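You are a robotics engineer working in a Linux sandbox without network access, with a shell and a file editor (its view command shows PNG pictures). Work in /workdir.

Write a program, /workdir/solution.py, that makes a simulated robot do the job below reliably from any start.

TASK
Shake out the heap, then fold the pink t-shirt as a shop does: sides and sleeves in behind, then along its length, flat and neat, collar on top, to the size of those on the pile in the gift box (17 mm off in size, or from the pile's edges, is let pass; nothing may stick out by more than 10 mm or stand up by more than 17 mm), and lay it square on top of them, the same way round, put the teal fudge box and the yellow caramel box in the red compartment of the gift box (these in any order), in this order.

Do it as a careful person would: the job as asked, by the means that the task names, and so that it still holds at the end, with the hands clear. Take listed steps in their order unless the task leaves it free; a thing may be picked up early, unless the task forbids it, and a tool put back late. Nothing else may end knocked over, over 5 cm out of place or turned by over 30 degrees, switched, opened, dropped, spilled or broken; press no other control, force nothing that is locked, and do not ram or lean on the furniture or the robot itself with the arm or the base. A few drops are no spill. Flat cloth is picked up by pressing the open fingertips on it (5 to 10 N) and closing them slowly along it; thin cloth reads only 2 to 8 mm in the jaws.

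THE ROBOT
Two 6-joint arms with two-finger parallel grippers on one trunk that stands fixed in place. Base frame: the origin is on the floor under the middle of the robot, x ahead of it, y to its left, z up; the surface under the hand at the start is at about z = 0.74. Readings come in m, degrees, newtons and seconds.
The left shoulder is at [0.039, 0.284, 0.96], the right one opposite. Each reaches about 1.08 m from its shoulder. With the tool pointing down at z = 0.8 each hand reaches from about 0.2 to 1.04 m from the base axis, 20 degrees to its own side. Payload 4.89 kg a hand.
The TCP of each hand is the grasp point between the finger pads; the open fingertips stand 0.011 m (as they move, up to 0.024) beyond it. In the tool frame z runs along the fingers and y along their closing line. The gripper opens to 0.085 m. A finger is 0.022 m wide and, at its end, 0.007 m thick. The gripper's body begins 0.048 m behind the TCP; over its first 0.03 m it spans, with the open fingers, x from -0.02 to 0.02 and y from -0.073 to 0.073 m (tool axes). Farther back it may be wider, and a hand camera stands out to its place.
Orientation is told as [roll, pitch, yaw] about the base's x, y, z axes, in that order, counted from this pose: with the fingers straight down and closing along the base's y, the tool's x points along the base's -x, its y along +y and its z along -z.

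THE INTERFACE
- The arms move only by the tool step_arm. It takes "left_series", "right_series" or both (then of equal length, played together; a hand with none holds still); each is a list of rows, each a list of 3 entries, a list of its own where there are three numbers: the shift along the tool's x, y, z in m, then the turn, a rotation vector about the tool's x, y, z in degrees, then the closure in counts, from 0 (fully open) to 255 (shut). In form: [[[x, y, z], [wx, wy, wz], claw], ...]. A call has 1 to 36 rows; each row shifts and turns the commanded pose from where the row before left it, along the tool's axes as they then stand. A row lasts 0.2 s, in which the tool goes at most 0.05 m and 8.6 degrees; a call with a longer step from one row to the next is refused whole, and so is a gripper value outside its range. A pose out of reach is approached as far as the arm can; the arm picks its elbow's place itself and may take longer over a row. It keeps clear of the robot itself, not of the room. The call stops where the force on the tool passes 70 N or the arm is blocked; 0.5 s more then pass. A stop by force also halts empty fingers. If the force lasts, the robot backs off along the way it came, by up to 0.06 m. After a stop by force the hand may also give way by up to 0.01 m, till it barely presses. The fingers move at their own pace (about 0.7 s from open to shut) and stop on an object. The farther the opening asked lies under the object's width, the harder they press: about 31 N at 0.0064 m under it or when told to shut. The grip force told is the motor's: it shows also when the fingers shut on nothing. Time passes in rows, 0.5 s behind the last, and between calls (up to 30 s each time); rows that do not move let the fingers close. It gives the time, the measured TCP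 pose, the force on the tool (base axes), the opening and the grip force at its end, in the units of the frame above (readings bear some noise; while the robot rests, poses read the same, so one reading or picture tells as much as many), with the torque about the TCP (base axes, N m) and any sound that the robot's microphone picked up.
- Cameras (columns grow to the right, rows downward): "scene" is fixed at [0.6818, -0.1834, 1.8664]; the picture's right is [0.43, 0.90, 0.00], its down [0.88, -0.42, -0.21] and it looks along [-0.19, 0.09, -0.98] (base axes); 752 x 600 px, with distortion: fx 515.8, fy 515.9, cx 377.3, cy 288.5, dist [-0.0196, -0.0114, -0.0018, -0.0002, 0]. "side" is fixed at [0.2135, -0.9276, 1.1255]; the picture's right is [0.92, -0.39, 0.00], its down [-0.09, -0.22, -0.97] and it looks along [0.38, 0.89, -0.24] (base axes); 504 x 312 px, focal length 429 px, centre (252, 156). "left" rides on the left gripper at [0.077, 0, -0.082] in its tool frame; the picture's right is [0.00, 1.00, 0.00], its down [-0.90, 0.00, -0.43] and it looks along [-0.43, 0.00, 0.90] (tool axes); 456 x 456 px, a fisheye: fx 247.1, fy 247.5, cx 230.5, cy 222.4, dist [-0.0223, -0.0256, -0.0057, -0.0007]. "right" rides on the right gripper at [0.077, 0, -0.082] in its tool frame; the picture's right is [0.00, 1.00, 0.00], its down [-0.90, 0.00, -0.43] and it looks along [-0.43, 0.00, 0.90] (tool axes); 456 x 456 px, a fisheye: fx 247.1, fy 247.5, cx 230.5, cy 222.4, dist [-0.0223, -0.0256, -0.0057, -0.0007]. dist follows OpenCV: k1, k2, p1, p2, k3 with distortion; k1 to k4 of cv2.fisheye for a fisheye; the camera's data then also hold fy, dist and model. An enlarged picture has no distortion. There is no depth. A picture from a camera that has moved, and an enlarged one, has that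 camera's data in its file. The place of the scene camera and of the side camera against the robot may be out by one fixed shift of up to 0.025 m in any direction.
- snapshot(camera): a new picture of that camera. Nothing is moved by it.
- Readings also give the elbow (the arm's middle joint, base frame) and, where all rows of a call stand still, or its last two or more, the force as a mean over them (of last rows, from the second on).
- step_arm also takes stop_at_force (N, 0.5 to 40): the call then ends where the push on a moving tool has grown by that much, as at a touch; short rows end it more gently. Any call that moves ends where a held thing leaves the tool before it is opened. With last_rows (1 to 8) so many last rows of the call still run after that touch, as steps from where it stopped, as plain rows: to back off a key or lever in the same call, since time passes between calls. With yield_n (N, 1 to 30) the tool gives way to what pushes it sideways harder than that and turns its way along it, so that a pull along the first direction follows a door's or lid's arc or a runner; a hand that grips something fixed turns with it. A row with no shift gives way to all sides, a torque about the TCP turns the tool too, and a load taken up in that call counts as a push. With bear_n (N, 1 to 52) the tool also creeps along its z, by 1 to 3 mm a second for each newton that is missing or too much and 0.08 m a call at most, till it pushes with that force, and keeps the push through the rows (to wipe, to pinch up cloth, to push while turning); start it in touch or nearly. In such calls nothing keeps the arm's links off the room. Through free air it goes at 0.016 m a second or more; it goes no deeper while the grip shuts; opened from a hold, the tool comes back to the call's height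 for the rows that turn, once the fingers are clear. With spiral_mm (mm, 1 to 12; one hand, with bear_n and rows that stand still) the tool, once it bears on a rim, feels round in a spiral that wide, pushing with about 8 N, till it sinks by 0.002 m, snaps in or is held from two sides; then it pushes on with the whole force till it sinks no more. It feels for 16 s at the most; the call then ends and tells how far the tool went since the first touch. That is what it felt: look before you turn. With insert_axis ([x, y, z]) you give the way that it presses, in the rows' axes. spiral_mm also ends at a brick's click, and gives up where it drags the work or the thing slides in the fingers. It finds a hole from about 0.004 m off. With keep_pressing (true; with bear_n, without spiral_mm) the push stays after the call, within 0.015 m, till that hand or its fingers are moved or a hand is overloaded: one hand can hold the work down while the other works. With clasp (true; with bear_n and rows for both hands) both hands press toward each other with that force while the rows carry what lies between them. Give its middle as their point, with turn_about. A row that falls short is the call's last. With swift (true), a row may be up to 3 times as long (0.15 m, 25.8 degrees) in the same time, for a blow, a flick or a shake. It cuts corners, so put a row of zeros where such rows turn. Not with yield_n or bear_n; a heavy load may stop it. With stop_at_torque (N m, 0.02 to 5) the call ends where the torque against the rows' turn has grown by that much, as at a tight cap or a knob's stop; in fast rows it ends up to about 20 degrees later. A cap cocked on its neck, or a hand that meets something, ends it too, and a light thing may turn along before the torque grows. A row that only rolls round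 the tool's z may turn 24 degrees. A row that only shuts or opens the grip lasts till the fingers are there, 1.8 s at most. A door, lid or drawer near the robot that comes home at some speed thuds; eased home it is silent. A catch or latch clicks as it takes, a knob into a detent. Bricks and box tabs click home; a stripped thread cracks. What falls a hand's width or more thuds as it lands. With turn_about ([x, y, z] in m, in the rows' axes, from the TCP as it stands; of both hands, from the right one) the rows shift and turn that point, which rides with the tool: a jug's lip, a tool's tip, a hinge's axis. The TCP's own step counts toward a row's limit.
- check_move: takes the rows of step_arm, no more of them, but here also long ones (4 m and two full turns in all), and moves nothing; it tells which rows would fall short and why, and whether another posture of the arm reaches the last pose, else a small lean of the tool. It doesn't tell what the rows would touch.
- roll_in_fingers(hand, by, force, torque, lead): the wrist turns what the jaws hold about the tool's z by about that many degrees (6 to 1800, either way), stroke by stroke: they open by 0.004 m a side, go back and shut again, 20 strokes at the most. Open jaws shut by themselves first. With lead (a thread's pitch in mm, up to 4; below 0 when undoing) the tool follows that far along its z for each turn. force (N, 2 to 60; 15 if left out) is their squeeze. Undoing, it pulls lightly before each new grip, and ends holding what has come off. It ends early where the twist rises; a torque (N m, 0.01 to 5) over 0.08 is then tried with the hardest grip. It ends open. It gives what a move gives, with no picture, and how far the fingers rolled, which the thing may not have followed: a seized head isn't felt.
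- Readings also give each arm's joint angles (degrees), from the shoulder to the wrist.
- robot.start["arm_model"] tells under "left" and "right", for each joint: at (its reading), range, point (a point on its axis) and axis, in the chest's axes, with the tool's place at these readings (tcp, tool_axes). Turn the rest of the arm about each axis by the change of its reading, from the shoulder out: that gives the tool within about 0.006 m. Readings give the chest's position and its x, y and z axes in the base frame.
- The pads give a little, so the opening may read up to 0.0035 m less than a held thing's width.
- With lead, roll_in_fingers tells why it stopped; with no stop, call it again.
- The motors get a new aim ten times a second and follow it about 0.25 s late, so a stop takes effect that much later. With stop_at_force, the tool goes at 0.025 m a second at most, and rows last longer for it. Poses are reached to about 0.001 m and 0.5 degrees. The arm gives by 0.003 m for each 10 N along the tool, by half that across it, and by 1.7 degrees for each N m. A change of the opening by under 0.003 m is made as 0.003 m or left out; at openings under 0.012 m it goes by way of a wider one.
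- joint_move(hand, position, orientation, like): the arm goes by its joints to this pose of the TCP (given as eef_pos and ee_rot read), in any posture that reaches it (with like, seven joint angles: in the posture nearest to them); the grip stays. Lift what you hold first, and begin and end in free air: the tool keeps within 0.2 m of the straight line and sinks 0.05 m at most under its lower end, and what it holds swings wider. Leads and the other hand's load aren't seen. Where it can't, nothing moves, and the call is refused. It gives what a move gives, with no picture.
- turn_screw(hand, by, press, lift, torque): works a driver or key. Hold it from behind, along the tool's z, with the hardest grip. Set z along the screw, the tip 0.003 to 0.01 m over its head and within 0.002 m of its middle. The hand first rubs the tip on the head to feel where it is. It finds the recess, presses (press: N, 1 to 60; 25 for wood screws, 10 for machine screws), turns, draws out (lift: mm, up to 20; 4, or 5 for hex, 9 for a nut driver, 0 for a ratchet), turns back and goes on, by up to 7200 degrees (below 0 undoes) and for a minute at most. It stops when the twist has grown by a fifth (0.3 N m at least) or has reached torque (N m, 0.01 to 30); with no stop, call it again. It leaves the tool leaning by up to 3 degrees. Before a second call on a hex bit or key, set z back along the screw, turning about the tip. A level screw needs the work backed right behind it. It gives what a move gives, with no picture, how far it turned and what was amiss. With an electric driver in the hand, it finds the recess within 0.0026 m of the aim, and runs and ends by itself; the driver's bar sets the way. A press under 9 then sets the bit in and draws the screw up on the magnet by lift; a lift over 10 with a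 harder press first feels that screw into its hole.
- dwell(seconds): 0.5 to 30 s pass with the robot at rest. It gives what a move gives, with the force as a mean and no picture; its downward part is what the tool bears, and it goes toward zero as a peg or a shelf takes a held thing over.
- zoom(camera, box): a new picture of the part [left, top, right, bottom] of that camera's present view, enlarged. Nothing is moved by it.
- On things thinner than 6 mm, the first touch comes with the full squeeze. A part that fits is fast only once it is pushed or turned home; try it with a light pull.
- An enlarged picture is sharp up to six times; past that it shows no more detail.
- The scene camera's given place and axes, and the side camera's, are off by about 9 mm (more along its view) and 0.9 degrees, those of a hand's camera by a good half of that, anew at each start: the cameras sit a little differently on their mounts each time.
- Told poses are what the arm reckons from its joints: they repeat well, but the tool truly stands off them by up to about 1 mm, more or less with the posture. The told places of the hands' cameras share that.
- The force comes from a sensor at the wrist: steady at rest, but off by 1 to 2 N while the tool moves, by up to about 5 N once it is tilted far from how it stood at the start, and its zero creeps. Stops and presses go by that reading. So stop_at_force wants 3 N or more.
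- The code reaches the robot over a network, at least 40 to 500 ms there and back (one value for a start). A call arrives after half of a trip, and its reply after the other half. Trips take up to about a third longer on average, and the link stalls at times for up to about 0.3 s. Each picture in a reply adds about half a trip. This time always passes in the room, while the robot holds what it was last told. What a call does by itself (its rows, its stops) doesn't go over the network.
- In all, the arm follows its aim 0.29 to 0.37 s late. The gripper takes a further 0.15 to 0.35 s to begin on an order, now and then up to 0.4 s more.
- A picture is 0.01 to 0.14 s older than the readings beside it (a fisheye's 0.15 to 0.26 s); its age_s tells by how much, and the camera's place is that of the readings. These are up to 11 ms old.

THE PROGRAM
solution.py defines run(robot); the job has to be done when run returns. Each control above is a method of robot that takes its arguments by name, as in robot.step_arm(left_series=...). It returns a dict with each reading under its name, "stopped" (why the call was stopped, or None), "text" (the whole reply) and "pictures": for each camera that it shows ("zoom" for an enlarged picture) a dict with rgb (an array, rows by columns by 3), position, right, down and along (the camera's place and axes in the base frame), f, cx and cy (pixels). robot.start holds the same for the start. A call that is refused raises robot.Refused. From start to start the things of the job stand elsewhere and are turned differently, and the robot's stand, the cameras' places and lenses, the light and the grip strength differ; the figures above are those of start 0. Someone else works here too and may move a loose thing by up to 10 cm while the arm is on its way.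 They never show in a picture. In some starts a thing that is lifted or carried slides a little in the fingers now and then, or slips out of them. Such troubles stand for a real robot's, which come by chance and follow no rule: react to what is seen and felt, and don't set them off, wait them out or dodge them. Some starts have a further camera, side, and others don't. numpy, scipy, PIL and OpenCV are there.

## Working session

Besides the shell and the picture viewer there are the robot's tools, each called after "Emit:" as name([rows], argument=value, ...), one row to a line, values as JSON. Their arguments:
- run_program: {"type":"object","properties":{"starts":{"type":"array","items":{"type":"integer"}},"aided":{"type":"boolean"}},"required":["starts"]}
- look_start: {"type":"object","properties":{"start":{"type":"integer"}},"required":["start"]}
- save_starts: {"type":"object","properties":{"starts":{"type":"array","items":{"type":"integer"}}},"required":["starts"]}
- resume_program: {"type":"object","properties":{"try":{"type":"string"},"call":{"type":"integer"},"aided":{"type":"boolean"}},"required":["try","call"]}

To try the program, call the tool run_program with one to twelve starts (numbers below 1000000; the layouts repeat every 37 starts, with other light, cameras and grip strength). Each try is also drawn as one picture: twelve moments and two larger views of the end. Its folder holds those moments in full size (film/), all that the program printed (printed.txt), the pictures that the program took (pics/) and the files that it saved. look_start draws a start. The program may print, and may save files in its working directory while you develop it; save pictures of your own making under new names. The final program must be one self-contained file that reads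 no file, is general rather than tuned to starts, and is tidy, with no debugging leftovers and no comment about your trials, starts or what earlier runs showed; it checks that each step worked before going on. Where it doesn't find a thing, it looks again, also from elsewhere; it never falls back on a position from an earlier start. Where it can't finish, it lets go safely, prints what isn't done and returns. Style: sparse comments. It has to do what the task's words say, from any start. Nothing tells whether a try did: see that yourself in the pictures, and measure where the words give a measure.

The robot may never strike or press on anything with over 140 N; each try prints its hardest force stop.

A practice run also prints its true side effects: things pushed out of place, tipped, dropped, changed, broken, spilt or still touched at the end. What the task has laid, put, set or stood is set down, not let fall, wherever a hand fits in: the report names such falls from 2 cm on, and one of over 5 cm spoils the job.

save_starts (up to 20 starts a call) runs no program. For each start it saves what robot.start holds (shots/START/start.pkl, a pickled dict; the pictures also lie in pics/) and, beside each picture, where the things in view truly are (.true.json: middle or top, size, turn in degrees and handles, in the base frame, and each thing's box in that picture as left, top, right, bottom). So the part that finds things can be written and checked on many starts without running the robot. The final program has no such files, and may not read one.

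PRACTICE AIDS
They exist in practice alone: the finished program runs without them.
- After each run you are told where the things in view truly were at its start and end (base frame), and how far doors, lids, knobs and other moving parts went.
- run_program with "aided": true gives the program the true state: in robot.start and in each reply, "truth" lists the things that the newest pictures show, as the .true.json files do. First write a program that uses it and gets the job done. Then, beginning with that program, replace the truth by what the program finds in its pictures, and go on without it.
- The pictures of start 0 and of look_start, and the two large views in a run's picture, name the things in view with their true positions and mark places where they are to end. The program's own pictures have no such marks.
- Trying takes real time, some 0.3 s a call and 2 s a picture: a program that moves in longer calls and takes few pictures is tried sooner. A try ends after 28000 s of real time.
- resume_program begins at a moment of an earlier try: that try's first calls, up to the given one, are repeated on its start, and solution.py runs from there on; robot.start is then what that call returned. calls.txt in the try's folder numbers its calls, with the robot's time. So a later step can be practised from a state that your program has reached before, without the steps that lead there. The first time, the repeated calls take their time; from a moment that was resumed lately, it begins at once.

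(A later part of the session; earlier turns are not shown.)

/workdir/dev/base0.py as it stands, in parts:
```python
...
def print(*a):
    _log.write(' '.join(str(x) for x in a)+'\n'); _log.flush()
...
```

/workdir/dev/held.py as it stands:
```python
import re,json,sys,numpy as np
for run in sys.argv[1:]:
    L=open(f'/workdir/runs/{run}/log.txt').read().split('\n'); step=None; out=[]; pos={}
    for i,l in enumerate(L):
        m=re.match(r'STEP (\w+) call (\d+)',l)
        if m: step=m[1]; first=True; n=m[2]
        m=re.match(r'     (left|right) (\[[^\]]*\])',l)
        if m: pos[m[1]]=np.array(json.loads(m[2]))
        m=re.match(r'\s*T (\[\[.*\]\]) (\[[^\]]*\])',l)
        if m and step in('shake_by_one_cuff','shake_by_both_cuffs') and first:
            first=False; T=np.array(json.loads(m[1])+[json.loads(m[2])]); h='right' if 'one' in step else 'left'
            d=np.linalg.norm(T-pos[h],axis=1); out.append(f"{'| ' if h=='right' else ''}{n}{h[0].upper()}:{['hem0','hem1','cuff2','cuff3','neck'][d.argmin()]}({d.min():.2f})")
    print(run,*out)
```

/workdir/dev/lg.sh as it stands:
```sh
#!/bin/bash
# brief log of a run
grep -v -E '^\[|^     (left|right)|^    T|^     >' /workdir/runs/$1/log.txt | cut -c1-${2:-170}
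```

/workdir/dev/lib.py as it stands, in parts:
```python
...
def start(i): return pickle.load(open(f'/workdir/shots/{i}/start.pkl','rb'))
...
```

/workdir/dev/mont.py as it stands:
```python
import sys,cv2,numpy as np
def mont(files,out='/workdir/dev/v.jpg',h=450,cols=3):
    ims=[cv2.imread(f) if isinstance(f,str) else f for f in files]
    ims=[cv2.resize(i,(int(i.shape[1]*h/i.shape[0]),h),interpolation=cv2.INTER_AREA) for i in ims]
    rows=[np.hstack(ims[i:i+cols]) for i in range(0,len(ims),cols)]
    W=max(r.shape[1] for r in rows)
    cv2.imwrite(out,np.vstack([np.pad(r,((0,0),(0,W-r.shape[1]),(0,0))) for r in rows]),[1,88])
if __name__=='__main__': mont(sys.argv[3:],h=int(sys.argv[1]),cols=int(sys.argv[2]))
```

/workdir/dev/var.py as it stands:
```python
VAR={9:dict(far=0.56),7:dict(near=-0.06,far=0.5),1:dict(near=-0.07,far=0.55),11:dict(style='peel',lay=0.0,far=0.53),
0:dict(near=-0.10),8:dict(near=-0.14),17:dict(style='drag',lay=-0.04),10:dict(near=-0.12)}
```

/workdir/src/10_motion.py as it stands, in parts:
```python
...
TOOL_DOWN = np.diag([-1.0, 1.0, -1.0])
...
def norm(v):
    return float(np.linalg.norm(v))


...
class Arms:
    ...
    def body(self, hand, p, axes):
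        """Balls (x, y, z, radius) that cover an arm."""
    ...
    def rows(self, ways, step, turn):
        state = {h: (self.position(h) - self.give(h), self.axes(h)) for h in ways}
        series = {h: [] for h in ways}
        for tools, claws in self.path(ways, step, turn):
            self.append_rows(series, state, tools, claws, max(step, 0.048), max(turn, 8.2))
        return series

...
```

Emit:
run_program(starts=[9,7,1,11,0,8,17,10], aided=true)

```text
start 9: the program ran to its end; ended at 156 s after 75 calls; force stops 0; side effects: none; picture: runs/024_start9/film.png
truly, at the start (base frame, m): pink t-shirt middle [0.735, -0.347, 0.772], its own corners (two of the hem, then the upper outer ends) [[0.708, -0.422, 0.741], [0.729, -0.352, 0.741], [0.845, -0.339, 0.741], [0.642, -0.368, 0.741]], the middle of its top edge [0.788, -0.278, 0.745], 21% lying open; teal fudge box middle [0.382, 0.319, 0.76], turned -93.0 degrees; red compartment of the gift box top [0.457, 0.255, 0.752], turned -93.0 degrees; yellow caramel box middle [0.364, 0.178, 0.76], turned 16.0 degrees; folded white t-shirt middle [0.62, 0.245, 0.783], turned -93.0 degrees; folded red t-shirt middle [0.626, 0.243, 0.762], turned -93.0 degrees; brown gift box middle [0.593, 0.247, 0.762], turned -93.0 degrees; present board middle [0.561, 0.249, 0.744], turned -93.0 degrees
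truly, at the end (base frame, m): pink t-shirt middle [0.734, -0.14, 0.744], its own corners (two of the hem, then the upper outer ends) [[0.96, 0.006, 0.742], [0.951, -0.294, 0.747], [0.646, -0.31, 0.741], [0.648, 0.077, 0.741]], the middle of its top edge [0.535, -0.141, 0.742], 94% lying open; teal fudge box middle [0.382, 0.319, 0.76], turned -93.0 degrees; red compartment of the gift box top [0.457, 0.255, 0.752], turned -93.0 degrees; yellow caramel box middle [0.364, 0.178, 0.76], turned 16.0 degrees; folded white t-shirt middle [0.62, 0.245, 0.783], turned -93.0 degrees; folded red t-shirt middle [0.626, 0.243, 0.762], turned -93.0 degrees; brown gift box middle [0.593, 0.247, 0.762], turned -93.0 degrees; present board middle [0.561, 0.249, 0.744], turned -93.0 degrees

start 7: the program ran to its end; ended at 119 s after 63 calls; force stops 0; side effects: none; picture: runs/024_start7/film.png
truly, at the start (base frame, m): pink t-shirt middle [0.742, -0.312, 0.772], its own corners (two of the hem, then the upper outer ends) [[0.726, -0.389, 0.741], [0.737, -0.317, 0.741], [0.85, -0.29, 0.741], [0.653, -0.345, 0.741]], the middle of its top edge [0.785, -0.237, 0.745], 21% lying open; teal fudge box middle [0.383, 0.39, 0.76], turned -93.0 degrees; red compartment of the gift box top [0.459, 0.327, 0.752], turned -93.0 degrees; yellow caramel box middle [0.378, 0.27, 0.76], turned -93.0 degrees; folded white t-shirt middle [0.622, 0.318, 0.783], turned -92.0 degrees; folded red t-shirt middle [0.628, 0.317, 0.762], turned -93.0 degrees; brown gift box middle [0.595, 0.321, 0.762], turned -93.0 degrees; present board middle [0.562, 0.322, 0.744], turned -93.0 degrees
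truly, at the end (base frame, m): pink t-shirt middle [0.673, -0.078, 0.749], its own corners (two of the hem, then the upper outer ends) [[0.894, -0.073, 0.758], [0.889, -0.1, 0.761], [0.602, -0.088, 0.771], [0.58, -0.058, 0.761]], the middle of its top edge [0.476, -0.075, 0.742], 48% lying open; teal fudge box middle [0.383, 0.39, 0.76], turned -93.0 degrees; red compartment of the gift box top [0.459, 0.327, 0.752], turned -93.0 degrees; yellow caramel box middle [0.378, 0.27, 0.76], turned -93.0 degrees; folded white t-shirt middle [0.622, 0.318, 0.783], turned -92.0 degrees; brown gift box middle [0.595, 0.321, 0.762], turned -93.0 degrees; folded red t-shirt middle [0.628, 0.317, 0.762], turned -93.0 degrees; present board middle [0.562, 0.322, 0.744], turned -93.0 degrees

start 1: the program ran to its end; ended at 182 s after 84 calls; force stops 0; side effects: none; picture: runs/024_start1/film.png
truly, at the start (base frame, m): pink t-shirt middle [0.726, -0.335, 0.772], its own corners (two of the hem, then the upper outer ends) [[0.715, -0.414, 0.741], [0.722, -0.341, 0.741], [0.833, -0.307, 0.741], [0.64, -0.373, 0.741]], the middle of its top edge [0.766, -0.258, 0.745], 21% lying open; teal fudge box middle [0.318, 0.33, 0.76], turned -87.0 degrees; red compartment of the gift box top [0.399, 0.274, 0.752], turned -87.0 degrees; yellow caramel box middle [0.324, 0.21, 0.76], turned -87.0 degrees; folded white t-shirt middle [0.562, 0.281, 0.783], turned -87.0 degrees; folded red t-shirt middle [0.571, 0.285, 0.762], turned -87.0 degrees; brown gift box middle [0.535, 0.281, 0.762], turned -87.0 degrees; present board middle [0.503, 0.279, 0.744], turned -87.0 degrees
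truly, at the end (base frame, m): pink t-shirt middle [0.548, 0.28, 0.809], its own corners (two of the hem, then the upper outer ends) [[0.609, 0.291, 0.801], [0.611, 0.26, 0.8], [0.572, 0.259, 0.816], [0.606, 0.255, 0.81]], the middle of its top edge [0.663, 0.298, 0.795], 27% lying open; teal fudge box middle [0.318, 0.33, 0.76], turned -87.0 degrees; red compartment of the gift box top [0.399, 0.274, 0.752], turned -87.0 degrees; yellow caramel box middle [0.324, 0.21, 0.76], turned -87.0 degrees; folded white t-shirt middle [0.562, 0.281, 0.783], turned -87.0 degrees; folded red t-shirt middle [0.571, 0.285, 0.762], turned -87.0 degrees; brown gift box middle [0.535, 0.281, 0.762], turned -87.0 degrees; present board middle [0.503, 0.279, 0.744], turned -87.0 degrees

start 11: the program ran to its end; ended at 179 s after 84 calls; force stops 0; side effects: none; picture: runs/024_start11/film.png
truly, at the start (base frame, m): pink t-shirt middle [0.659, -0.303, 0.772], its own corners (two of the hem, then the upper outer ends) [[0.642, -0.38, 0.741], [0.654, -0.308, 0.741], [0.767, -0.282, 0.741], [0.57, -0.334, 0.741]], the middle of its top edge [0.704, -0.228, 0.745], 21% lying open; teal fudge box middle [0.317, 0.307, 0.76], turned -86.0 degrees; red compartment of the gift box top [0.399, 0.253, 0.752], turned -86.0 degrees; yellow caramel box middle [0.325, 0.188, 0.76], turned -86.0 degrees; folded white t-shirt middle [0.562, 0.262, 0.783], turned -86.0 degrees; folded red t-shirt middle [0.57, 0.266, 0.762], turned -87.0 degrees; brown gift box middle [0.535, 0.262, 0.762], turned -86.0 degrees; present board middle [0.502, 0.26, 0.744], turned -86.0 degrees
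truly, at the end (base frame, m): pink t-shirt middle [0.56, 0.264, 0.807], its own corners (two of the hem, then the upper outer ends) [[0.634, 0.302, 0.806], [0.646, 0.237, 0.808], [0.569, 0.255, 0.807], [0.613, 0.227, 0.813]], the middle of its top edge [0.663, 0.279, 0.795], 26% lying open; teal fudge box middle [0.317, 0.307, 0.76], turned -86.0 degrees; red compartment of the gift box top [0.399, 0.253, 0.752], turned -86.0 degrees; yellow caramel box middle [0.325, 0.188, 0.76], turned -86.0 degrees; folded white t-shirt middle [0.562, 0.262, 0.783], turned -86.0 degrees; folded red t-shirt middle [0.57, 0.266, 0.762], turned -87.0 degrees; brown gift box middle [0.535, 0.262, 0.762], turned -86.0 degrees; present board middle [0.502, 0.26, 0.744], turned -86.0 degrees

start 0: the program ran to its end; ended at 193 s after 84 calls; force stops 0; side effects: none; picture: runs/024_start0/film.png
truly, at the start (base frame, m): pink t-shirt middle [0.827, -0.43, 0.772], its own corners (two of the hem, then the upper outer ends) [[0.842, -0.508, 0.741], [0.825, -0.437, 0.741], [0.919, -0.368, 0.741], [0.758, -0.495, 0.741]], the middle of its top edge [0.839, -0.344, 0.745], 21% lying open; teal fudge box middle [0.43, 0.329, 0.76], turned -94.0 degrees; red compartment of the gift box top [0.505, 0.264, 0.752], turned -94.0 degrees; yellow caramel box middle [0.409, 0.198, 0.76], turned -90.0 degrees; folded white t-shirt middle [0.668, 0.252, 0.783], turned -93.0 degrees; folded red t-shirt middle [0.674, 0.249, 0.762], turned -94.0 degrees; brown gift box middle [0.641, 0.255, 0.762], turned -94.0 degrees; present board middle [0.608, 0.257, 0.744], turned -94.0 degrees
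truly, at the end (base frame, m): pink t-shirt middle [0.659, 0.249, 0.807], its own corners (two of the hem, then the upper outer ends) [[0.736, 0.267, 0.814], [0.73, 0.238, 0.805], [0.714, 0.274, 0.813], [0.7, 0.233, 0.808]], the middle of its top edge [0.759, 0.251, 0.795], 26% lying open; teal fudge box middle [0.43, 0.329, 0.76], turned -94.0 degrees; red compartment of the gift box top [0.505, 0.264, 0.752], turned -94.0 degrees; yellow caramel box middle [0.409, 0.198, 0.76], turned -90.0 degrees; folded white t-shirt middle [0.668, 0.252, 0.783], turned -93.0 degrees; folded red t-shirt middle [0.674, 0.249, 0.762], turned -94.0 degrees; brown gift box middle [0.641, 0.255, 0.762], turned -94.0 degrees; present board middle [0.608, 0.257, 0.744], turned -94.0 degrees

start 8: the program ran to its end; ended at 95 s after 46 calls; force stops 0; side effects: none; picture: runs/024_start8/film.png
truly, at the start (base frame, m): pink t-shirt middle [0.854, -0.403, 0.772], its own corners (two of the hem, then the upper outer ends) [[0.889, -0.474, 0.741], [0.854, -0.41, 0.741], [0.926, -0.319, 0.741], [0.805, -0.483, 0.741]], the middle of its top edge [0.843, -0.316, 0.745], 20% lying open; teal fudge box middle [0.463, 0.277, 0.76], turned -88.0 degrees; red compartment of the gift box top [0.543, 0.219, 0.752], turned -88.0 degrees; yellow caramel box middle [0.467, 0.157, 0.76], turned -88.0 degrees; folded white t-shirt middle [0.706, 0.223, 0.783], turned -88.0 degrees; present board middle [0.647, 0.222, 0.744], turned -88.0 degrees; brown gift box middle [0.679, 0.223, 0.762], turned -88.0 degrees; folded red t-shirt middle [0.715, 0.225, 0.762], turned -89.0 degrees
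truly, at the end (base frame, m): pink t-shirt middle [0.708, -0.217, 0.745], its own corners (two of the hem, then the upper outer ends) [[0.552, -0.003, 0.751], [0.454, -0.282, 0.754], [0.675, -0.418, 0.757], [0.876, -0.037, 0.741]], the middle of its top edge [0.858, -0.3, 0.742], 86% lying open; teal fudge box middle [0.463, 0.277, 0.76], turned -88.0 degrees; red compartment of the gift box top [0.543, 0.219, 0.752], turned -88.0 degrees; yellow caramel box middle [0.467, 0.157, 0.76], turned -88.0 degrees; folded white t-shirt middle [0.706, 0.223, 0.783], turned -88.0 degrees; brown gift box middle [0.679, 0.223, 0.762], turned -88.0 degrees; present board middle [0.647, 0.222, 0.744], turned -88.0 degrees; folded red t-shirt middle [0.715, 0.225, 0.762], turned -89.0 degrees

start 17: the program ran to its end; ended at 95 s after 46 calls; force stops 0; side effects: none; picture: runs/024_start17/film.png
truly, at the start (base frame, m): pink t-shirt middle [0.871, -0.382, 0.772], its own corners (two of the hem, then the upper outer ends) [[0.892, -0.459, 0.741], [0.869, -0.389, 0.741], [0.958, -0.314, 0.741], [0.807, -0.451, 0.741]], the middle of its top edge [0.877, -0.295, 0.745], 21% lying open; teal fudge box middle [0.472, 0.328, 0.76], turned -93.0 degrees; red compartment of the gift box top [0.548, 0.264, 0.752], turned -93.0 degrees; yellow caramel box middle [0.467, 0.208, 0.76], turned -93.0 degrees; folded white t-shirt middle [0.711, 0.255, 0.783], turned -92.0 degrees; present board middle [0.651, 0.259, 0.744], turned -93.0 degrees; brown gift box middle [0.684, 0.258, 0.762], turned -93.0 degrees; folded red t-shirt middle [0.717, 0.253, 0.762], turned -93.0 degrees
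truly, at the end (base frame, m): pink t-shirt middle [0.721, -0.165, 0.745], its own corners (two of the hem, then the upper outer ends) [[0.533, 0.052, 0.75], [0.731, -0.115, 0.741], [0.717, -0.425, 0.749], [0.862, 0.013, 0.741]], the middle of its top edge [0.865, -0.245, 0.742], 72% lying open; teal fudge box middle [0.472, 0.328, 0.76], turned -93.0 degrees; red compartment of the gift box top [0.548, 0.264, 0.752], turned -93.0 degrees; yellow caramel box middle [0.467, 0.208, 0.76], turned -93.0 degrees; folded white t-shirt middle [0.711, 0.255, 0.783], turned -92.0 degrees; present board middle [0.651, 0.259, 0.744], turned -93.0 degrees; brown gift box middle [0.684, 0.258, 0.762], turned -93.0 degrees; folded red t-shirt middle [0.717, 0.253, 0.762], turned -93.0 degrees

start 10: the program ran to its end; ended at 171 s after 84 calls; force stops 0; side effects: none; picture: runs/024_start10/film.png
truly, at the start (base frame, m): pink t-shirt middle [0.557, -0.312, 0.772], its own corners (two of the hem, then the upper outer ends) [[0.517, -0.381, 0.741], [0.55, -0.316, 0.741], [0.666, -0.326, 0.741], [0.462, -0.315, 0.741]], the middle of its top edge [0.622, -0.255, 0.745], 21% lying open; teal fudge box middle [0.841, 0.407, 0.76], turned 8.0 degrees; red compartment of the gift box top [0.848, 0.286, 0.752], turned -132.0 degrees; yellow caramel box middle [0.749, 0.293, 0.76], turned -132.0 degrees
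truly, at the end (base frame, m): pink t-shirt middle [0.961, 0.18, 0.808], its own corners (two of the hem, then the upper outer ends) [[1.052, 0.187, 0.81], [1.013, 0.131, 0.804], [0.944, 0.109, 0.803], [0.995, 0.11, 0.815]], the middle of its top edge [1.034, 0.107, 0.795], 27% lying open; teal fudge box middle [0.841, 0.407, 0.76], turned 8.0 degrees; red compartment of the gift box top [0.848, 0.286, 0.752], turned -132.0 degrees; yellow caramel box middle [0.749, 0.293, 0.76], turned -132.0 degrees; folded white t-shirt middle [0.969, 0.176, 0.783], turned -131.0 degrees; folded red t-shirt middle [0.977, 0.172, 0.762], turned -132.0 degrees; brown gift box middle [0.949, 0.195, 0.762], turned -132.0 degrees; present board middle [0.925, 0.217, 0.744], turned -132.0 degrees
```

```bash
cd /workdir; cat > dev/sum.sh <<'E'
#!/bin/bash
cd /workdir
for d in runs/$1_start*; do echo "== $d $(grep -o 'wall [0-9]*' $d/log.txt | tail -1)"; grep -E "^(${2:-BUNDLE|EDGES|RESULT|PAT|SETB|.*Error|  gap|VAR})" $d/log.txt | cut -c1-190; done
E
cat > dev/sheet.py <<'E'
"""sheet.py RUN [h] [first] [last] [starts]: one row of plans a start"""
import sys,glob,cv2,numpy as np
run=sys.argv[1]; h,a,b=(int(x) for x in (sys.argv[2:5]+['250','0','7'][len(sys.argv[2:5]):])); rows=[]
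for d in ([f'/workdir/runs/{run}_start{s}' for s in sys.argv[5:]] or sorted(glob.glob(f'/workdir/runs/{run}_start*'))):
    ims=[cv2.resize(cv2.imread(f),(h,h),interpolation=cv2.INTER_AREA) for f in sorted(glob.glob(d+'/plan_*.png'))[a:b]]
    row=np.hstack(ims+[np.zeros((h,h,3),np.uint8)]*(b-a-len(ims))); cv2.putText(row,d.split('start')[1],(4,22),0,0.8,(0,0,0),2); rows.append(row)
cv2.imwrite('/workdir/dev/v.jpg',np.vstack(rows),[1,85])
E
chmod +x dev/sum.sh; dev/sum.sh 024; python3 dev/held.py 024_start8 024_start17; python3 dev/sheet.py 024 240 0 7
```

```text
== runs/024_start0 wall 1094
VAR 0 {'near': -0.1}
BUNDLE (0.7478,-0.1321) yaw 4.8 size 0.2166 x 0.1776 out 0.0043 print 0.0037 vs pile [ 0.1057 -0.3789] 8.3
BUNDLE (0.6637,0.2489) yaw -6.6 size 0.2181 x 0.1977 out 0.0064 print 0.0039 vs pile [-0.0016 -0.0037] -3.1
EDGES [-9. -4. -3. 12.]
RESULT  top 0.828 corners [[-106, -80], [90, -104], [89, 86], [-97, 89]] z [0.805, 0.808, 0.81, 0.805] hem [[67, 19], [63, -11]] neck [91.  4.]
== runs/024_start1 wall 1043
VAR 1 {'near': -0.07, 'far': 0.55}
BUNDLE (0.7330,-0.1421) yaw 1.4 size 0.2286 x 0.1735 out 0.0045 print 0.0038 vs pile [ 0.1467 -0.4312] -1.8
BUNDLE (0.5617,0.2803) yaw 6.6 size 0.2270 x 0.1851 out 0.0030 print 0.0041 vs pile [-0.0012  0.    ] 3.5
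EDGES [ 1. -2.  2. -1.]
RESULT  top 0.836 corners [[-107, 80], [-104, -84], [105, -82], [83, 97]] z [0.822, 0.816, 0.805, 0.808] hem [[47, 8], [48, -24]] neck [102.  12.]
== runs/024_start10 wall 1037
VAR 10 {'near': -0.12}
BUNDLE (0.7202,-0.1239) yaw -1.7 size 0.2173 x 0.1791 out 0.0025 print 0.0034 vs pile [ 0.0144 -0.3891] 40.2
BUNDLE (0.9709,0.1701) yaw -40.8 size 0.2202 x 0.2062 out 0.0138 print 0.0038 vs pile [ 0.0046 -0.0029] 1.1
EDGES [  0. -10.   4.   8.]
RESULT  top 0.833 corners [[-99, 81], [-101, -84], [98, -103], [91, 96]] z [0.801, 0.812, 0.803, 0.802] hem [[55, 63], [63, -5]] neck [94. -9.]
== runs/024_start11 wall 1082
VAR 11 {'style': 'peel', 'lay': 0.0, 'far': 0.53}
BUNDLE (0.7136,-0.1719) yaw -5.2 size 0.2182 x 0.1775 out 0.0032 print 0.0035 vs pile [ 0.119  -0.4454] -9.4
BUNDLE (0.5705,0.2684) yaw 5.3 size 0.2240 x 0.1913 out 0.0053 print 0.0037 vs pile [0.0084 0.0041] 1.1
EDGES [  7. -10.   6.  -4.]
RESULT  top 0.827 corners [[-103, 78], [-95, -86], [115, -68], [83, 101]] z [0.806, 0.807, 0.815, 0.811] hem [[75, 35], [82, -31]] neck [102.  10.]
== runs/024_start17 wall 619
VAR 17 {'style': 'drag', 'lay': -0.04}
SETBACK Setback it lies face up
== runs/024_start7 wall 757
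VAR 7 {'near': -0.06, 'far': 0.5}
SETBACK Setback it doesn't lie flat
== runs/024_start8 wall 632
VAR 8 {'near': -0.14}
SETBACK Setback it lies face up
== runs/024_start9 wall 760
VAR 9 {'far': 0.56}
SETBACK Missed the fingers closed on nothing
  gap 0.013
SETBACK Missed the fingers closed on nothing
  gap 0.013
SETBACK Setback an arm was stopped
024_start8 | 19R:cuff2(0.03) 26L:hem0(0.02)
024_start17 | 19R:cuff2(0.03) 26L:hem0(0.01)
```

View /workdir/dev/v.jpg

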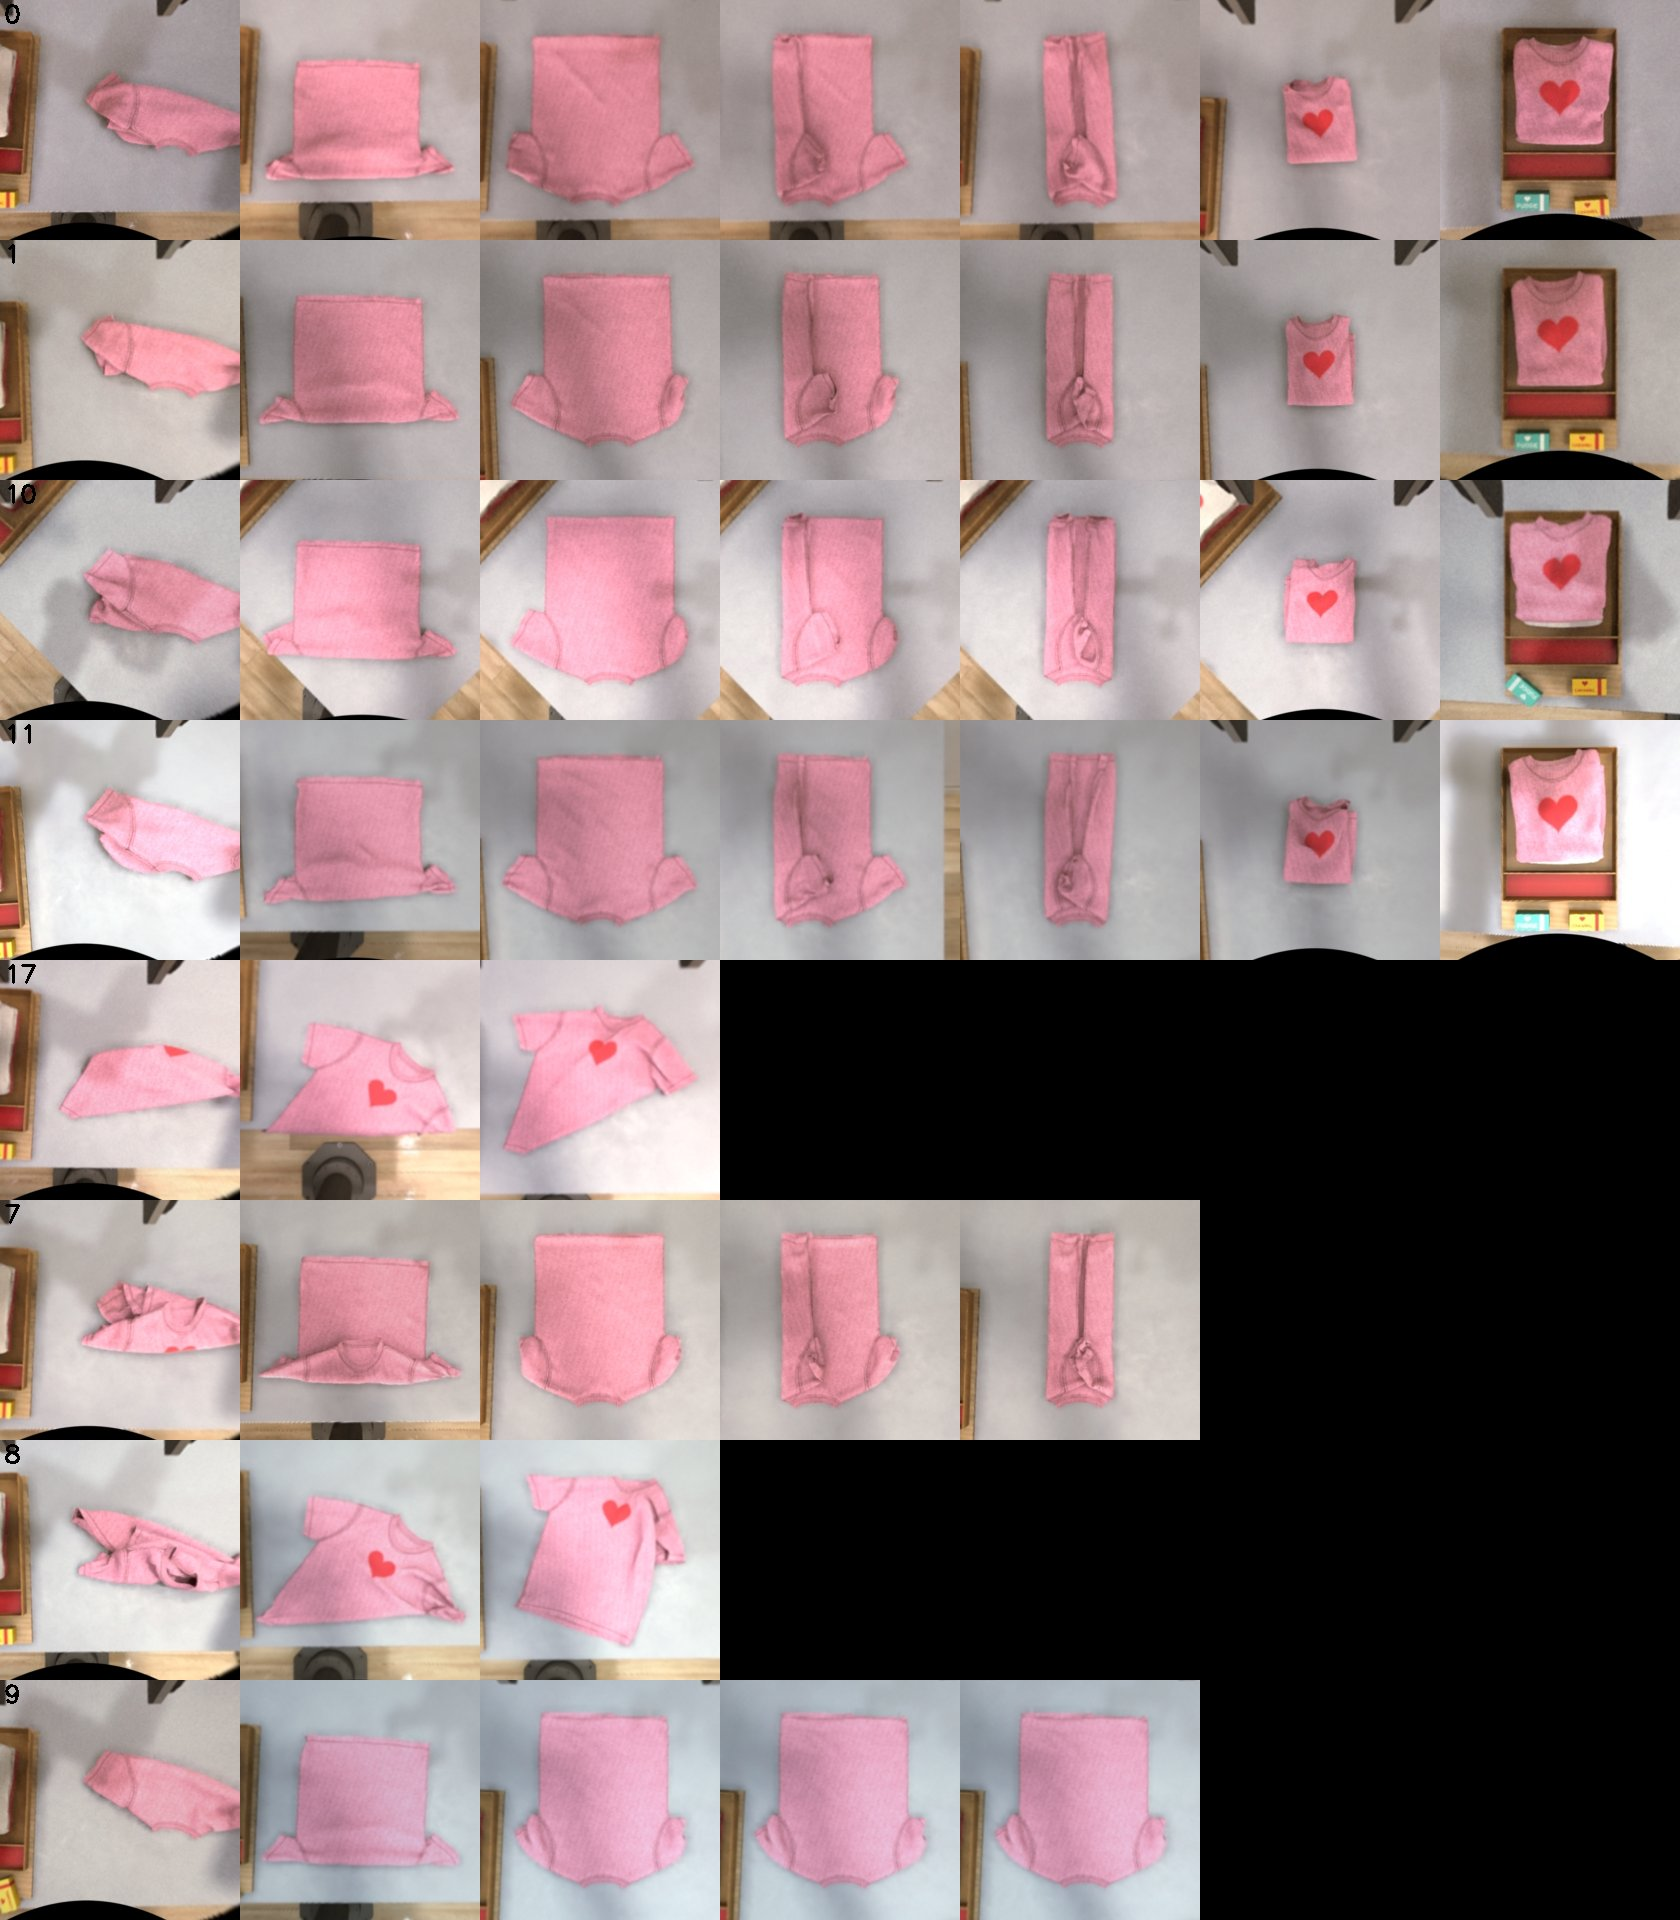

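```bash
cd /workdir && python3 dev/mont.py 420 2 runs/024_start*/side_*.png; ls runs/024_start*/side_*.png; awk '/STEP fold_left/,0' runs/024_start9/log.txt | grep -v '^    T' | cut -c1-180 | sed -n '8,75p'; dev/lg.sh 024_start7 | grep -E 'SEEN|HEIGHT'
```

```text
runs/024_start0/side_083.png
runs/024_start1/side_083.png
runs/024_start10/side_083.png
runs/024_start11/side_083.png
     right [0.8006, -0.2699, 1.0775] [-0.1, -0.1, -0.6] [0.3, 0.2, 0.1] 0.0848 0.0
[45] snapshot n=0 {'camera': 'right'} wall 638 t=None
HEIGHT right [-0.0031  0.0043  0.0017]
[46] step_arm n=5 {'swift': True} wall 640 t=97.5
     left [0.5182, 0.2739, 1.0397] [-0.1, -0.1, -0.1] [0.1, -0.1, 0.1] 0.0852 0.0
     right [0.7562, -0.149, 1.1594] [0.1, 0.0, -0.6] [0.5, 0.7, 0.1] 0.0848 0.1
[47] snapshot n=0 {'camera': 'right'} wall 643 t=None
SEEN [ 0.153 -0.204] [0.594 0.223] body (0.9540,-0.1501) yaw -1.0 size 0.4356 x 0.3225
GRIPS {'left': (-1, array([33., -1.])), 'right': (-1, array([33., -1.]))}
[48] step_arm n=11 {'swift': True} wall 648 t=102.6
     left [0.9207, -0.0094, 0.847] [-0.1, -32.7, -1.0] [0.7, -0.1, -1.0] 0.03 0.1
     right [0.6464, 0.0552, 0.9027] [0.2, -32.9, -1.0] [-0.2, 0.8, 0.6] 0.03 0.1
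     > right hand out of reach, approached as far as the arm can: row 11 (row 11: the arm would meet the other arm; short by 0.054 m and 0.0 degrees)
[49] step_arm n=5 {} wall 650 t=103.9
     left [0.9211, -0.0087, 0.8307] [-0.1, -32.7, -0.9] [0.7, 0.1, -0.8] 0.03 0.2
     right [0.6468, 0.0552, 0.8943] [0.2, -32.9, -1.0] [-0.1, 1.0, 0.7] 0.03 0.0
     > right hand out of reach, approached as far as the arm can: row 1 (row 1: the arm would meet the other arm; short by 0.026 m and 0.0 degrees)
[50] step_arm n=1 {'bear_n': 7.0} wall 652 t=105.6
     left [0.9226, -0.0086, 0.8288] [0.2, -33.2, -1.1] [0.8, -0.4, -0.6] 0.0 33.9
     right [0.647, 0.0544, 0.8932] [0.2, -32.9, -1.0] [-0.6, 1.0, 1.0] 0.0 32.4
[51] step_arm n=1 {} wall 653 t=107.3
     left [0.9227, -0.0086, 0.8288] [0.2, -33.2, -1.1] [0.7, -0.4, -0.6] 0.04 0.1
     right [0.6479, 0.0551, 0.8931] [0.2, -32.9, -1.0] [-0.7, 0.6, 0.9] 0.04 0.1
[52] step_arm n=3 {} wall 655 t=108.9
     left [0.9053, -0.0082, 0.8996] [0.2, -33.2, -1.1] [0.9, -0.2, -0.5] 0.04 0.1
     right [0.6311, 0.0549, 0.9633] [0.0, -32.8, -0.8] [-0.1, 1.2, 0.3] 0.04 0.1
SETBACK Missed the fingers closed on nothing
STEP fold_left call 52
  gap 0.013
[53] step_arm n=16 {'swift': True} wall 658 t=111.6
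     left [0.9026, -0.0054, 0.9112] [0.2, -32.8, -1.1] [0.8, -0.3, -1.0] 0.0848 0.0
     right [0.6008, -0.0377, 0.9824] [1.5, -27.3, -4.3] [-0.2, 1.2, 0.5] 0.04 0.0
     > left hand out of reach, approached as far as the arm can: row 2 (row 2: the arm would meet the other arm; short by 0.078 m and 5.0 degrees)
[54] snapshot n=0 {'camera': 'right'} wall 659 t=None
[55] step_arm n=8 {'swift': True} wall 662 t=115.3
     left [0.5196, 0.2739, 1.0397] [-0.1, -0.1, -0.8] [0.0, 0.0, 0.0] 0.0848 0.2
     right [0.8147, -0.2588, 1.0766] [0.3, 0.1, -0.5] [0.2, 0.3, 0.3] 0.0852 0.0
[56] snapshot n=0 {'camera': 'right'} wall 664 t=None
HEIGHT right [-0.0031  0.0043  0.0017]
[57] step_arm n=5 {'swift': True} wall 666 t=117.9
     left [0.5188, 0.2737, 1.0406] [0.0, 0.0, -0.3] [0.2, -0.4, 0.2] 0.0848 0.1
     right [0.7702, -0.1388, 1.1583] [0.0, -0.1, -0.5] [0.4, -0.3, 0.1] 0.0852 0.1
[58] snapshot n=0 {'camera': 'right'} wall 668 t=None
SEEN [ 0.154 -0.203] [0.594 0.223] body (0.9534,-0.1505) yaw -1.0 size 0.4340 x 0.3224
GRIPS {'left': (-1, array([33., -1.])), 'right': (-1, array([33., -1.]))}
[59] step_arm n=11 {'swift': True} wall 672 t=123.2
     left [0.9203, -0.0091, 0.8463] [0.2, -32.7, -1.5] [0.7, -0.5, -1.0] 0.0296 0.1
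     right [0.648, 0.0547, 0.9054] [0.1, -32.8, -1.1] [0.0, 0.3, 0.6] 0.0296 0.1
     > right hand out of reach, approached as far as the arm can: row 11 (row 11: the arm would meet the other arm; short by 0.057 m and 0.0 degrees)
[60] step_arm n=5 {} wall 674 t=124.4
     left [0.9202, -0.009, 0.8312] [0.2, -32.8, -1.4] [1.1, -0.4, -0.7] 0.0296 0.2
     right [0.6481, 0.0553, 0.898] [0.0, -32.8, -1.1] [-0.4, 0.4, 1.1] 0.0296 0.2
     > right hand out of reach, approached as far as the arm can: row 1 (row 1: the arm would meet the other arm; short by 0.028 m and 0.0 degrees)
[61] step_arm n=1 {'bear_n': 7.0} wall 675 t=126.1
     left [0.9221, -0.0088, 0.8284] [-0.3, -33.0, -0.7] [0.7, -0.6, -0.4] 0.0 34.4
     right [0.6485, 0.0544, 0.8971] [-0.5, -33.0, -0.8] [-0.3, 0.2, 1.4] 0.0 34.0
[62] step_arm n=1 {} wall 677 t=127.8
     left [0.9222, -0.0087, 0.8281] [-0.3, -33.0, -0.7] [0.5, -0.5, -0.5] 0.04 0.0
     right [0.6486, 0.0543, 0.8971] [-0.5, -33.0, -0.8] [-0.4, 0.5, 1.4] 0.04 0.0
[63] step_arm n=3 {} wall 678 t=129.5
     left [0.9057, -0.0084, 0.8979] [-0.3, -33.0, -0.7] [0.5, -0.4, -0.8] 0.04 0.0
     right [0.6321, 0.0549, 0.9674] [-0.5, -33.0, -0.8] [-0.2, 0.6, -0.3] 0.04 0.1
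SETBACK Missed the fingers closed on nothing
STEP fold_left call 63
  gap 0.013
[64] step_arm n=16 {'swift': True} wall 681 t=132.1
     left [0.9026, -0.0059, 0.9112] [0.1, -32.7, -0.9] [1.1, -0.5, -0.6] 0.0852 0.0
     right [0.6017, -0.0375, 0.9858] [1.5, -27.4, -4.7] [-0.1, 1.0, 0.6] 0.04 0.0
HEIGHT left [ 0.0044 -0.0063 -0.0206]
SEEN [ 0.046 -0.251] [0.365 0.251] body (0.7312,-0.0910) yaw -1.9 size 0.3172 x 0.3200
HEIGHT right [0.0031 0.0024 0.    ]
SEEN [ 0.089 -0.205] [0.523 0.201] body (0.8911,-0.0818) yaw -0.1 size 0.4330 x 0.3232
SEEN [ 0.092 -0.205] [0.53  0.091] body (0.8922,-0.1104) yaw 0.9 size 0.4314 x 0.2428
SEEN [ 0.094 -0.081] [0.534 0.091] body (0.8991,-0.0831) yaw -1.4 size 0.4370 x 0.1627
```

View /workdir/dev/v.jpg

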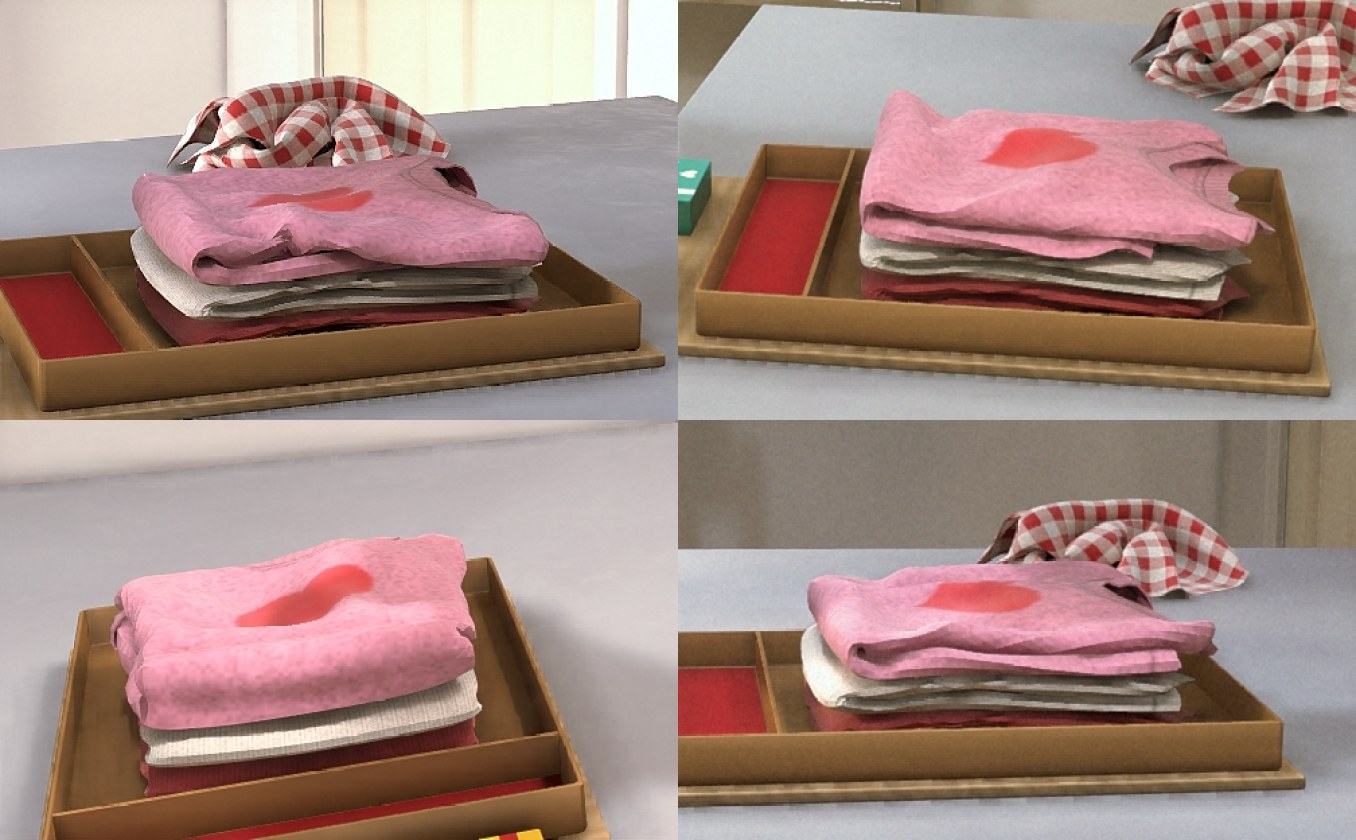

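```bash
cd /workdir && cat dev/probe.py; grep -h "would meet" runs/*/log.txt | wc -l; grep -l "would meet" runs/*/log.txt; python3 - <<'E'
exec(open('dev/lib.py').read())
class R: start=start(9)
A=Arms(R)
ax=lambda r: Rotation.from_euler('xyz',r,degrees=True).as_matrix()@TOOL_DOWN
for L,Rr in ((([0.9211,-0.0087,0.8307],[-0.1,-32.7,-0.9]),([0.6468,0.0552,0.8943],[0.2,-32.9,-1.0])),(([0.9207,-0.0094,0.847],[-0.1,-32.7,-0.9]),([0.6464,0.0552,0.9027],[0.2,-32.9,-1.0])),(([0.9207,-0.0094,0.847],[-0.1,-32.7,-0.9]),([0.6464,0.0552,0.847],[0.2,-32.9,-1.0])),(([0.9026,-0.0054,0.9112],[0.2,-32.8,-1.1]),([0.6008,-0.0377,0.9824],[1.5,-27.3,-4.3]))):
    a,b=A.body('left',np.array(L[0]),ax(L[1])),A.body('right',np.array(Rr[0]),ax(Rr[1]))
    D=np.linalg.norm(a[:,None,:3]-b[None,:,:3],axis=-1)-a[:,None,3]-b[None,:,3]; i,j=np.unravel_index(D.argmin(),D.shape); print(round(D.min(),3),i//9,i%9,j//9,j%9,a[i].round(3),b[j].round(3))
E
grep -B3 -A3 "gap 0.00[79]" runs/021_start9/log.txt runs/021_start5/log.txt | cut -c1-150
```

```text
def main(robot):
    A=Arms(robot); R=robot.r
    def probe(h,p,yaw,lean=(0,0)):
        rows=[]; here,ax=A.position(h),A.axes(h)
        for q in (np.array([p[0],p[1],0.9]),np.array(p)):
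            to=orientation(yaw,lean); rows.append([(ax.T@(q-here)).tolist(),Rotation.from_matrix(ax.T@to).as_rotvec(degrees=True).tolist(),0]); here,ax=q,to
        t=R.check_move(**{h+'_series':rows})['text']
        import re
        m=re.findall(r'row \d+: ([^)]*)\)',t)
        return '|'.join(x.replace('the arm would ','').replace('short by ','')[:48] for x in m) or ('ok' if 'short' not in t else t[:200])
    A.travel({'left':Pose([0.4,0.3,0.95],0,(0,0),0),'right':A.parked('right')})
    for b in (-45,-25):
        for r in (0.28,0.26,0.24,0.22,0.2):
            p=np.append(A.base['left'][:2]+r*heading(b),0.767)
            LOG('L',b,r,[probe('left',p,y) for y in (-90,0,70)])
    for park in [(0.36,0.42,1.08),(0.4,0.42,1.25),(0.33,0.36,1.2),(0.06,0.75,1.08),(0.55,0.42,1.3)]:
        A.travel({'left':Pose(park,A.arm_bearing('left',np.array(park)),(0,0),0),'right':Pose([0.45,0.0,0.92],40,(0,0),0)})
        LOG('PARK',park,A.position('left'),A.now['left_joint angles'])
        for t,y in [((0.27,0.24),0),((0.265,0.289),64),((0.26,0.33),0),((0.26,0.33),90)]:
            LOG('   R',t,y,probe('right',np.array([*t,0.767]),y),int(1000*A.gap({'left':(A.position('left'),A.axes('left')),'right':(np.array([*t,0.8]),orientation(y,(0,0)))})))
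75
runs/005_start13/log.txt
runs/005_start5/log.txt
runs/006_start1/log.txt
runs/006_start4/log.txt
runs/007_start5/log.txt
runs/008_start1/log.txt
runs/010_start7/log.txt
runs/016_start12/log.txt
runs/016_start13/log.txt
runs/016_start14/log.txt
runs/019_start1/log.txt
runs/024_start9/log.txt
0.02 3 8 5 8 [0.711 0.025 0.983 0.05 ] [0.601 0.056 0.966 0.045]
0.022 3 8 5 8 [0.71  0.024 0.999 0.05 ] [0.6   0.056 0.974 0.045]
0.045 3 8 5 8 [0.71  0.024 0.999 0.05 ] [0.6   0.056 0.918 0.045]
0.044 3 8 6 8 [0.692 0.028 1.063 0.05 ] [0.577 0.018 1.037 0.024]
runs/021_start9/log.txt-[55] snapshot n=0 {'camera': 'right'} wall 677 t=None
runs/021_start9/log.txt-SEEN [ 0.026 -0.194] [0.462 0.095] body (0.8217,-0.1783) yaw 0.2 size 0.4321 x 0.2428
runs/021_start9/log.txt-GRIPS {'left': (0, array([12.,  0.])), 'right': (0, array([-12.,  -0.]))}
runs/021_start9/log.txt:  gap 0.007
runs/021_start9/log.txt-[56] step_arm n=8 {'swift': True} wall 685 t=120.6
runs/021_start9/log.txt-     left [0.556, -0.3211, 0.8483] [0.0, -12.0, 0.2] [0.3, -0.1, 0.0] 0.03 0.1
runs/021_start9/log.txt-     right [0.8038, -0.2762, 0.8479] [0.1, 12.0, -0.1] [0.4, 0.8, 0.1] 0.0296 0.2
--
runs/021_start5/log.txt-[55] snapshot n=0 {'camera': 'right'} wall 713 t=None
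runs/021_start5/log.txt-SEEN [ 0.025 -0.206] [0.463 0.087] body (0.8227,-0.1771) yaw 1.4 size 0.4274 x 0.2498
runs/021_start5/log.txt-GRIPS {'left': (-14, array([12., -3.])), 'right': (1, array([-12.,  -0.]))}
runs/021_start5/log.txt:  gap 0.009
runs/021_start5/log.txt-[56] step_arm n=14 {'swift': True} wall 720 t=126.2
runs/021_start5/log.txt-     left [0.5717, -0.3256, 0.846] [0.0, -11.9, -13.3] [1.1, 0.3, 0.6] 0.03 0.1
runs/021_start5/log.txt-     right [0.8105, -0.275, 0.8479] [-0.3, 12.2, 1.3] [0.3, -0.6, 0.6] 0.0305 0.0
```

```bash
cd /workdir && cat > dev/spans.py <<'E'
import re,json,sys,glob,numpy as np
for d in sorted(sum((glob.glob(f'/workdir/runs/{r}_start*') for r in sys.argv[1:]),[])):
    L=open(d+'/log.txt').read().split('\n'); pos={}; F={}; on=False; out=[]; stop=False
    for l in L:
        if l.startswith('['): on="'stop_at_force': 3}" in l and step=='shake_by_both_cuffs'
        m=re.match(r'STEP (\w+)',l)
        if m: step=m[1]
        m=re.match(r'     (left|right) (\[[^\]]*\]) (\[[^\]]*\]) (\[[^\]]*\])',l)
        if m: pos[m[1]]=np.array(json.loads(m[2])); F[m[1]]=json.loads(m[4])[1]
        m=re.match(r'\s*T (\[\[.*\]\]) (\[[^\]]*\])',l)
        if m and on:
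            T=np.array(json.loads(m[1])+[json.loads(m[2])]); N=['hem0','hem1','cuff2','cuff3','neck']; on=False
            out.append(' '.join(f"{h[0]}:{N[np.linalg.norm(T-pos[h],axis=1).argmin()]}({1000*np.linalg.norm(T-pos[h],axis=1).min():.0f})" for h in ('right','left'))+f" span {np.linalg.norm(pos['left']-pos['right']):.3f} F {F['left']} {F['right']}")
    for o in out: print(d.split('/')[-1],o)
E
python3 dev/spans.py 019 020 021 024
```

```text
019_start1 r:cuff2(22) l:cuff3(57) span 0.473 F -2.3 2.3
019_start1 r:hem0(31) l:cuff2(82) span 0.504 F -1.7 2.1
019_start1 r:hem0(23) l:cuff2(17) span 0.539 F -1.7 2.0
019_start1 r:hem0(5) l:cuff2(73) span 0.539 F -2.6 3.0
019_start1 r:cuff3(31) l:cuff2(19) span 0.496 F -2.1 2.5
019_start7 r:cuff2(25) l:cuff3(25) span 0.478 F -2.6 2.2
019_start7 r:hem1(17) l:cuff3(32) span 0.537 F -3.1 2.7
019_start7 r:cuff2(521) l:cuff2(40) span 0.506 F -0.4 -0.4
019_start7 r:cuff2(18) l:hem0(25) span 0.539 F -1.7 0.8
019_start9 r:cuff2(23) l:cuff3(56) span 0.463 F -1.6 1.8
019_start9 r:hem1(39) l:neck(38) span 0.508 F -1.8 1.8
019_start9 r:hem1(30) l:cuff3(94) span 0.504 F -2.6 3.5
019_start9 r:hem1(14) l:cuff3(64) span 0.531 F -3.0 3.2
019_start9 r:hem1(10) l:cuff3(11) span 0.539 F -2.0 2.4
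019_start9 r:cuff2(18) l:cuff3(32) span 0.482 F -2.7 3.3
020_start14 r:cuff2(33) l:hem0(18) span 0.524 F -1.7 1.8
020_start9 r:cuff2(20) l:cuff3(16) span 0.480 F -1.6 2.0
021_start5 r:cuff2(25) l:cuff3(48) span 0.465 F -2.8 2.1
021_start51 r:cuff2(32) l:cuff3(64) span 0.469 F -2.3 3.0
021_start7 r:cuff2(23) l:cuff3(58) span 0.472 F -2.4 2.4
021_start9 r:cuff2(25) l:cuff3(24) span 0.485 F -2.1 1.8
024_start0 r:cuff2(24) l:cuff3(50) span 0.459 F -1.7 1.9
024_start1 r:cuff2(19) l:cuff3(26) span 0.485 F -2.2 2.0
024_start10 r:cuff2(24) l:cuff3(65) span 0.466 F -2.3 2.1
024_start11 r:cuff2(25) l:cuff3(32) span 0.474 F -1.5 1.1
024_start17 r:cuff2(32) l:hem0(15) span 0.539 F -1.8 1.1
024_start7 r:cuff2(31) l:cuff3(16) span 0.494 F -2.4 2.6
024_start8 r:cuff2(31) l:hem0(25) span 0.537 F -1.6 2.1
024_start9 r:cuff2(32) l:cuff3(29) span 0.487 F -2.6 2.6
```

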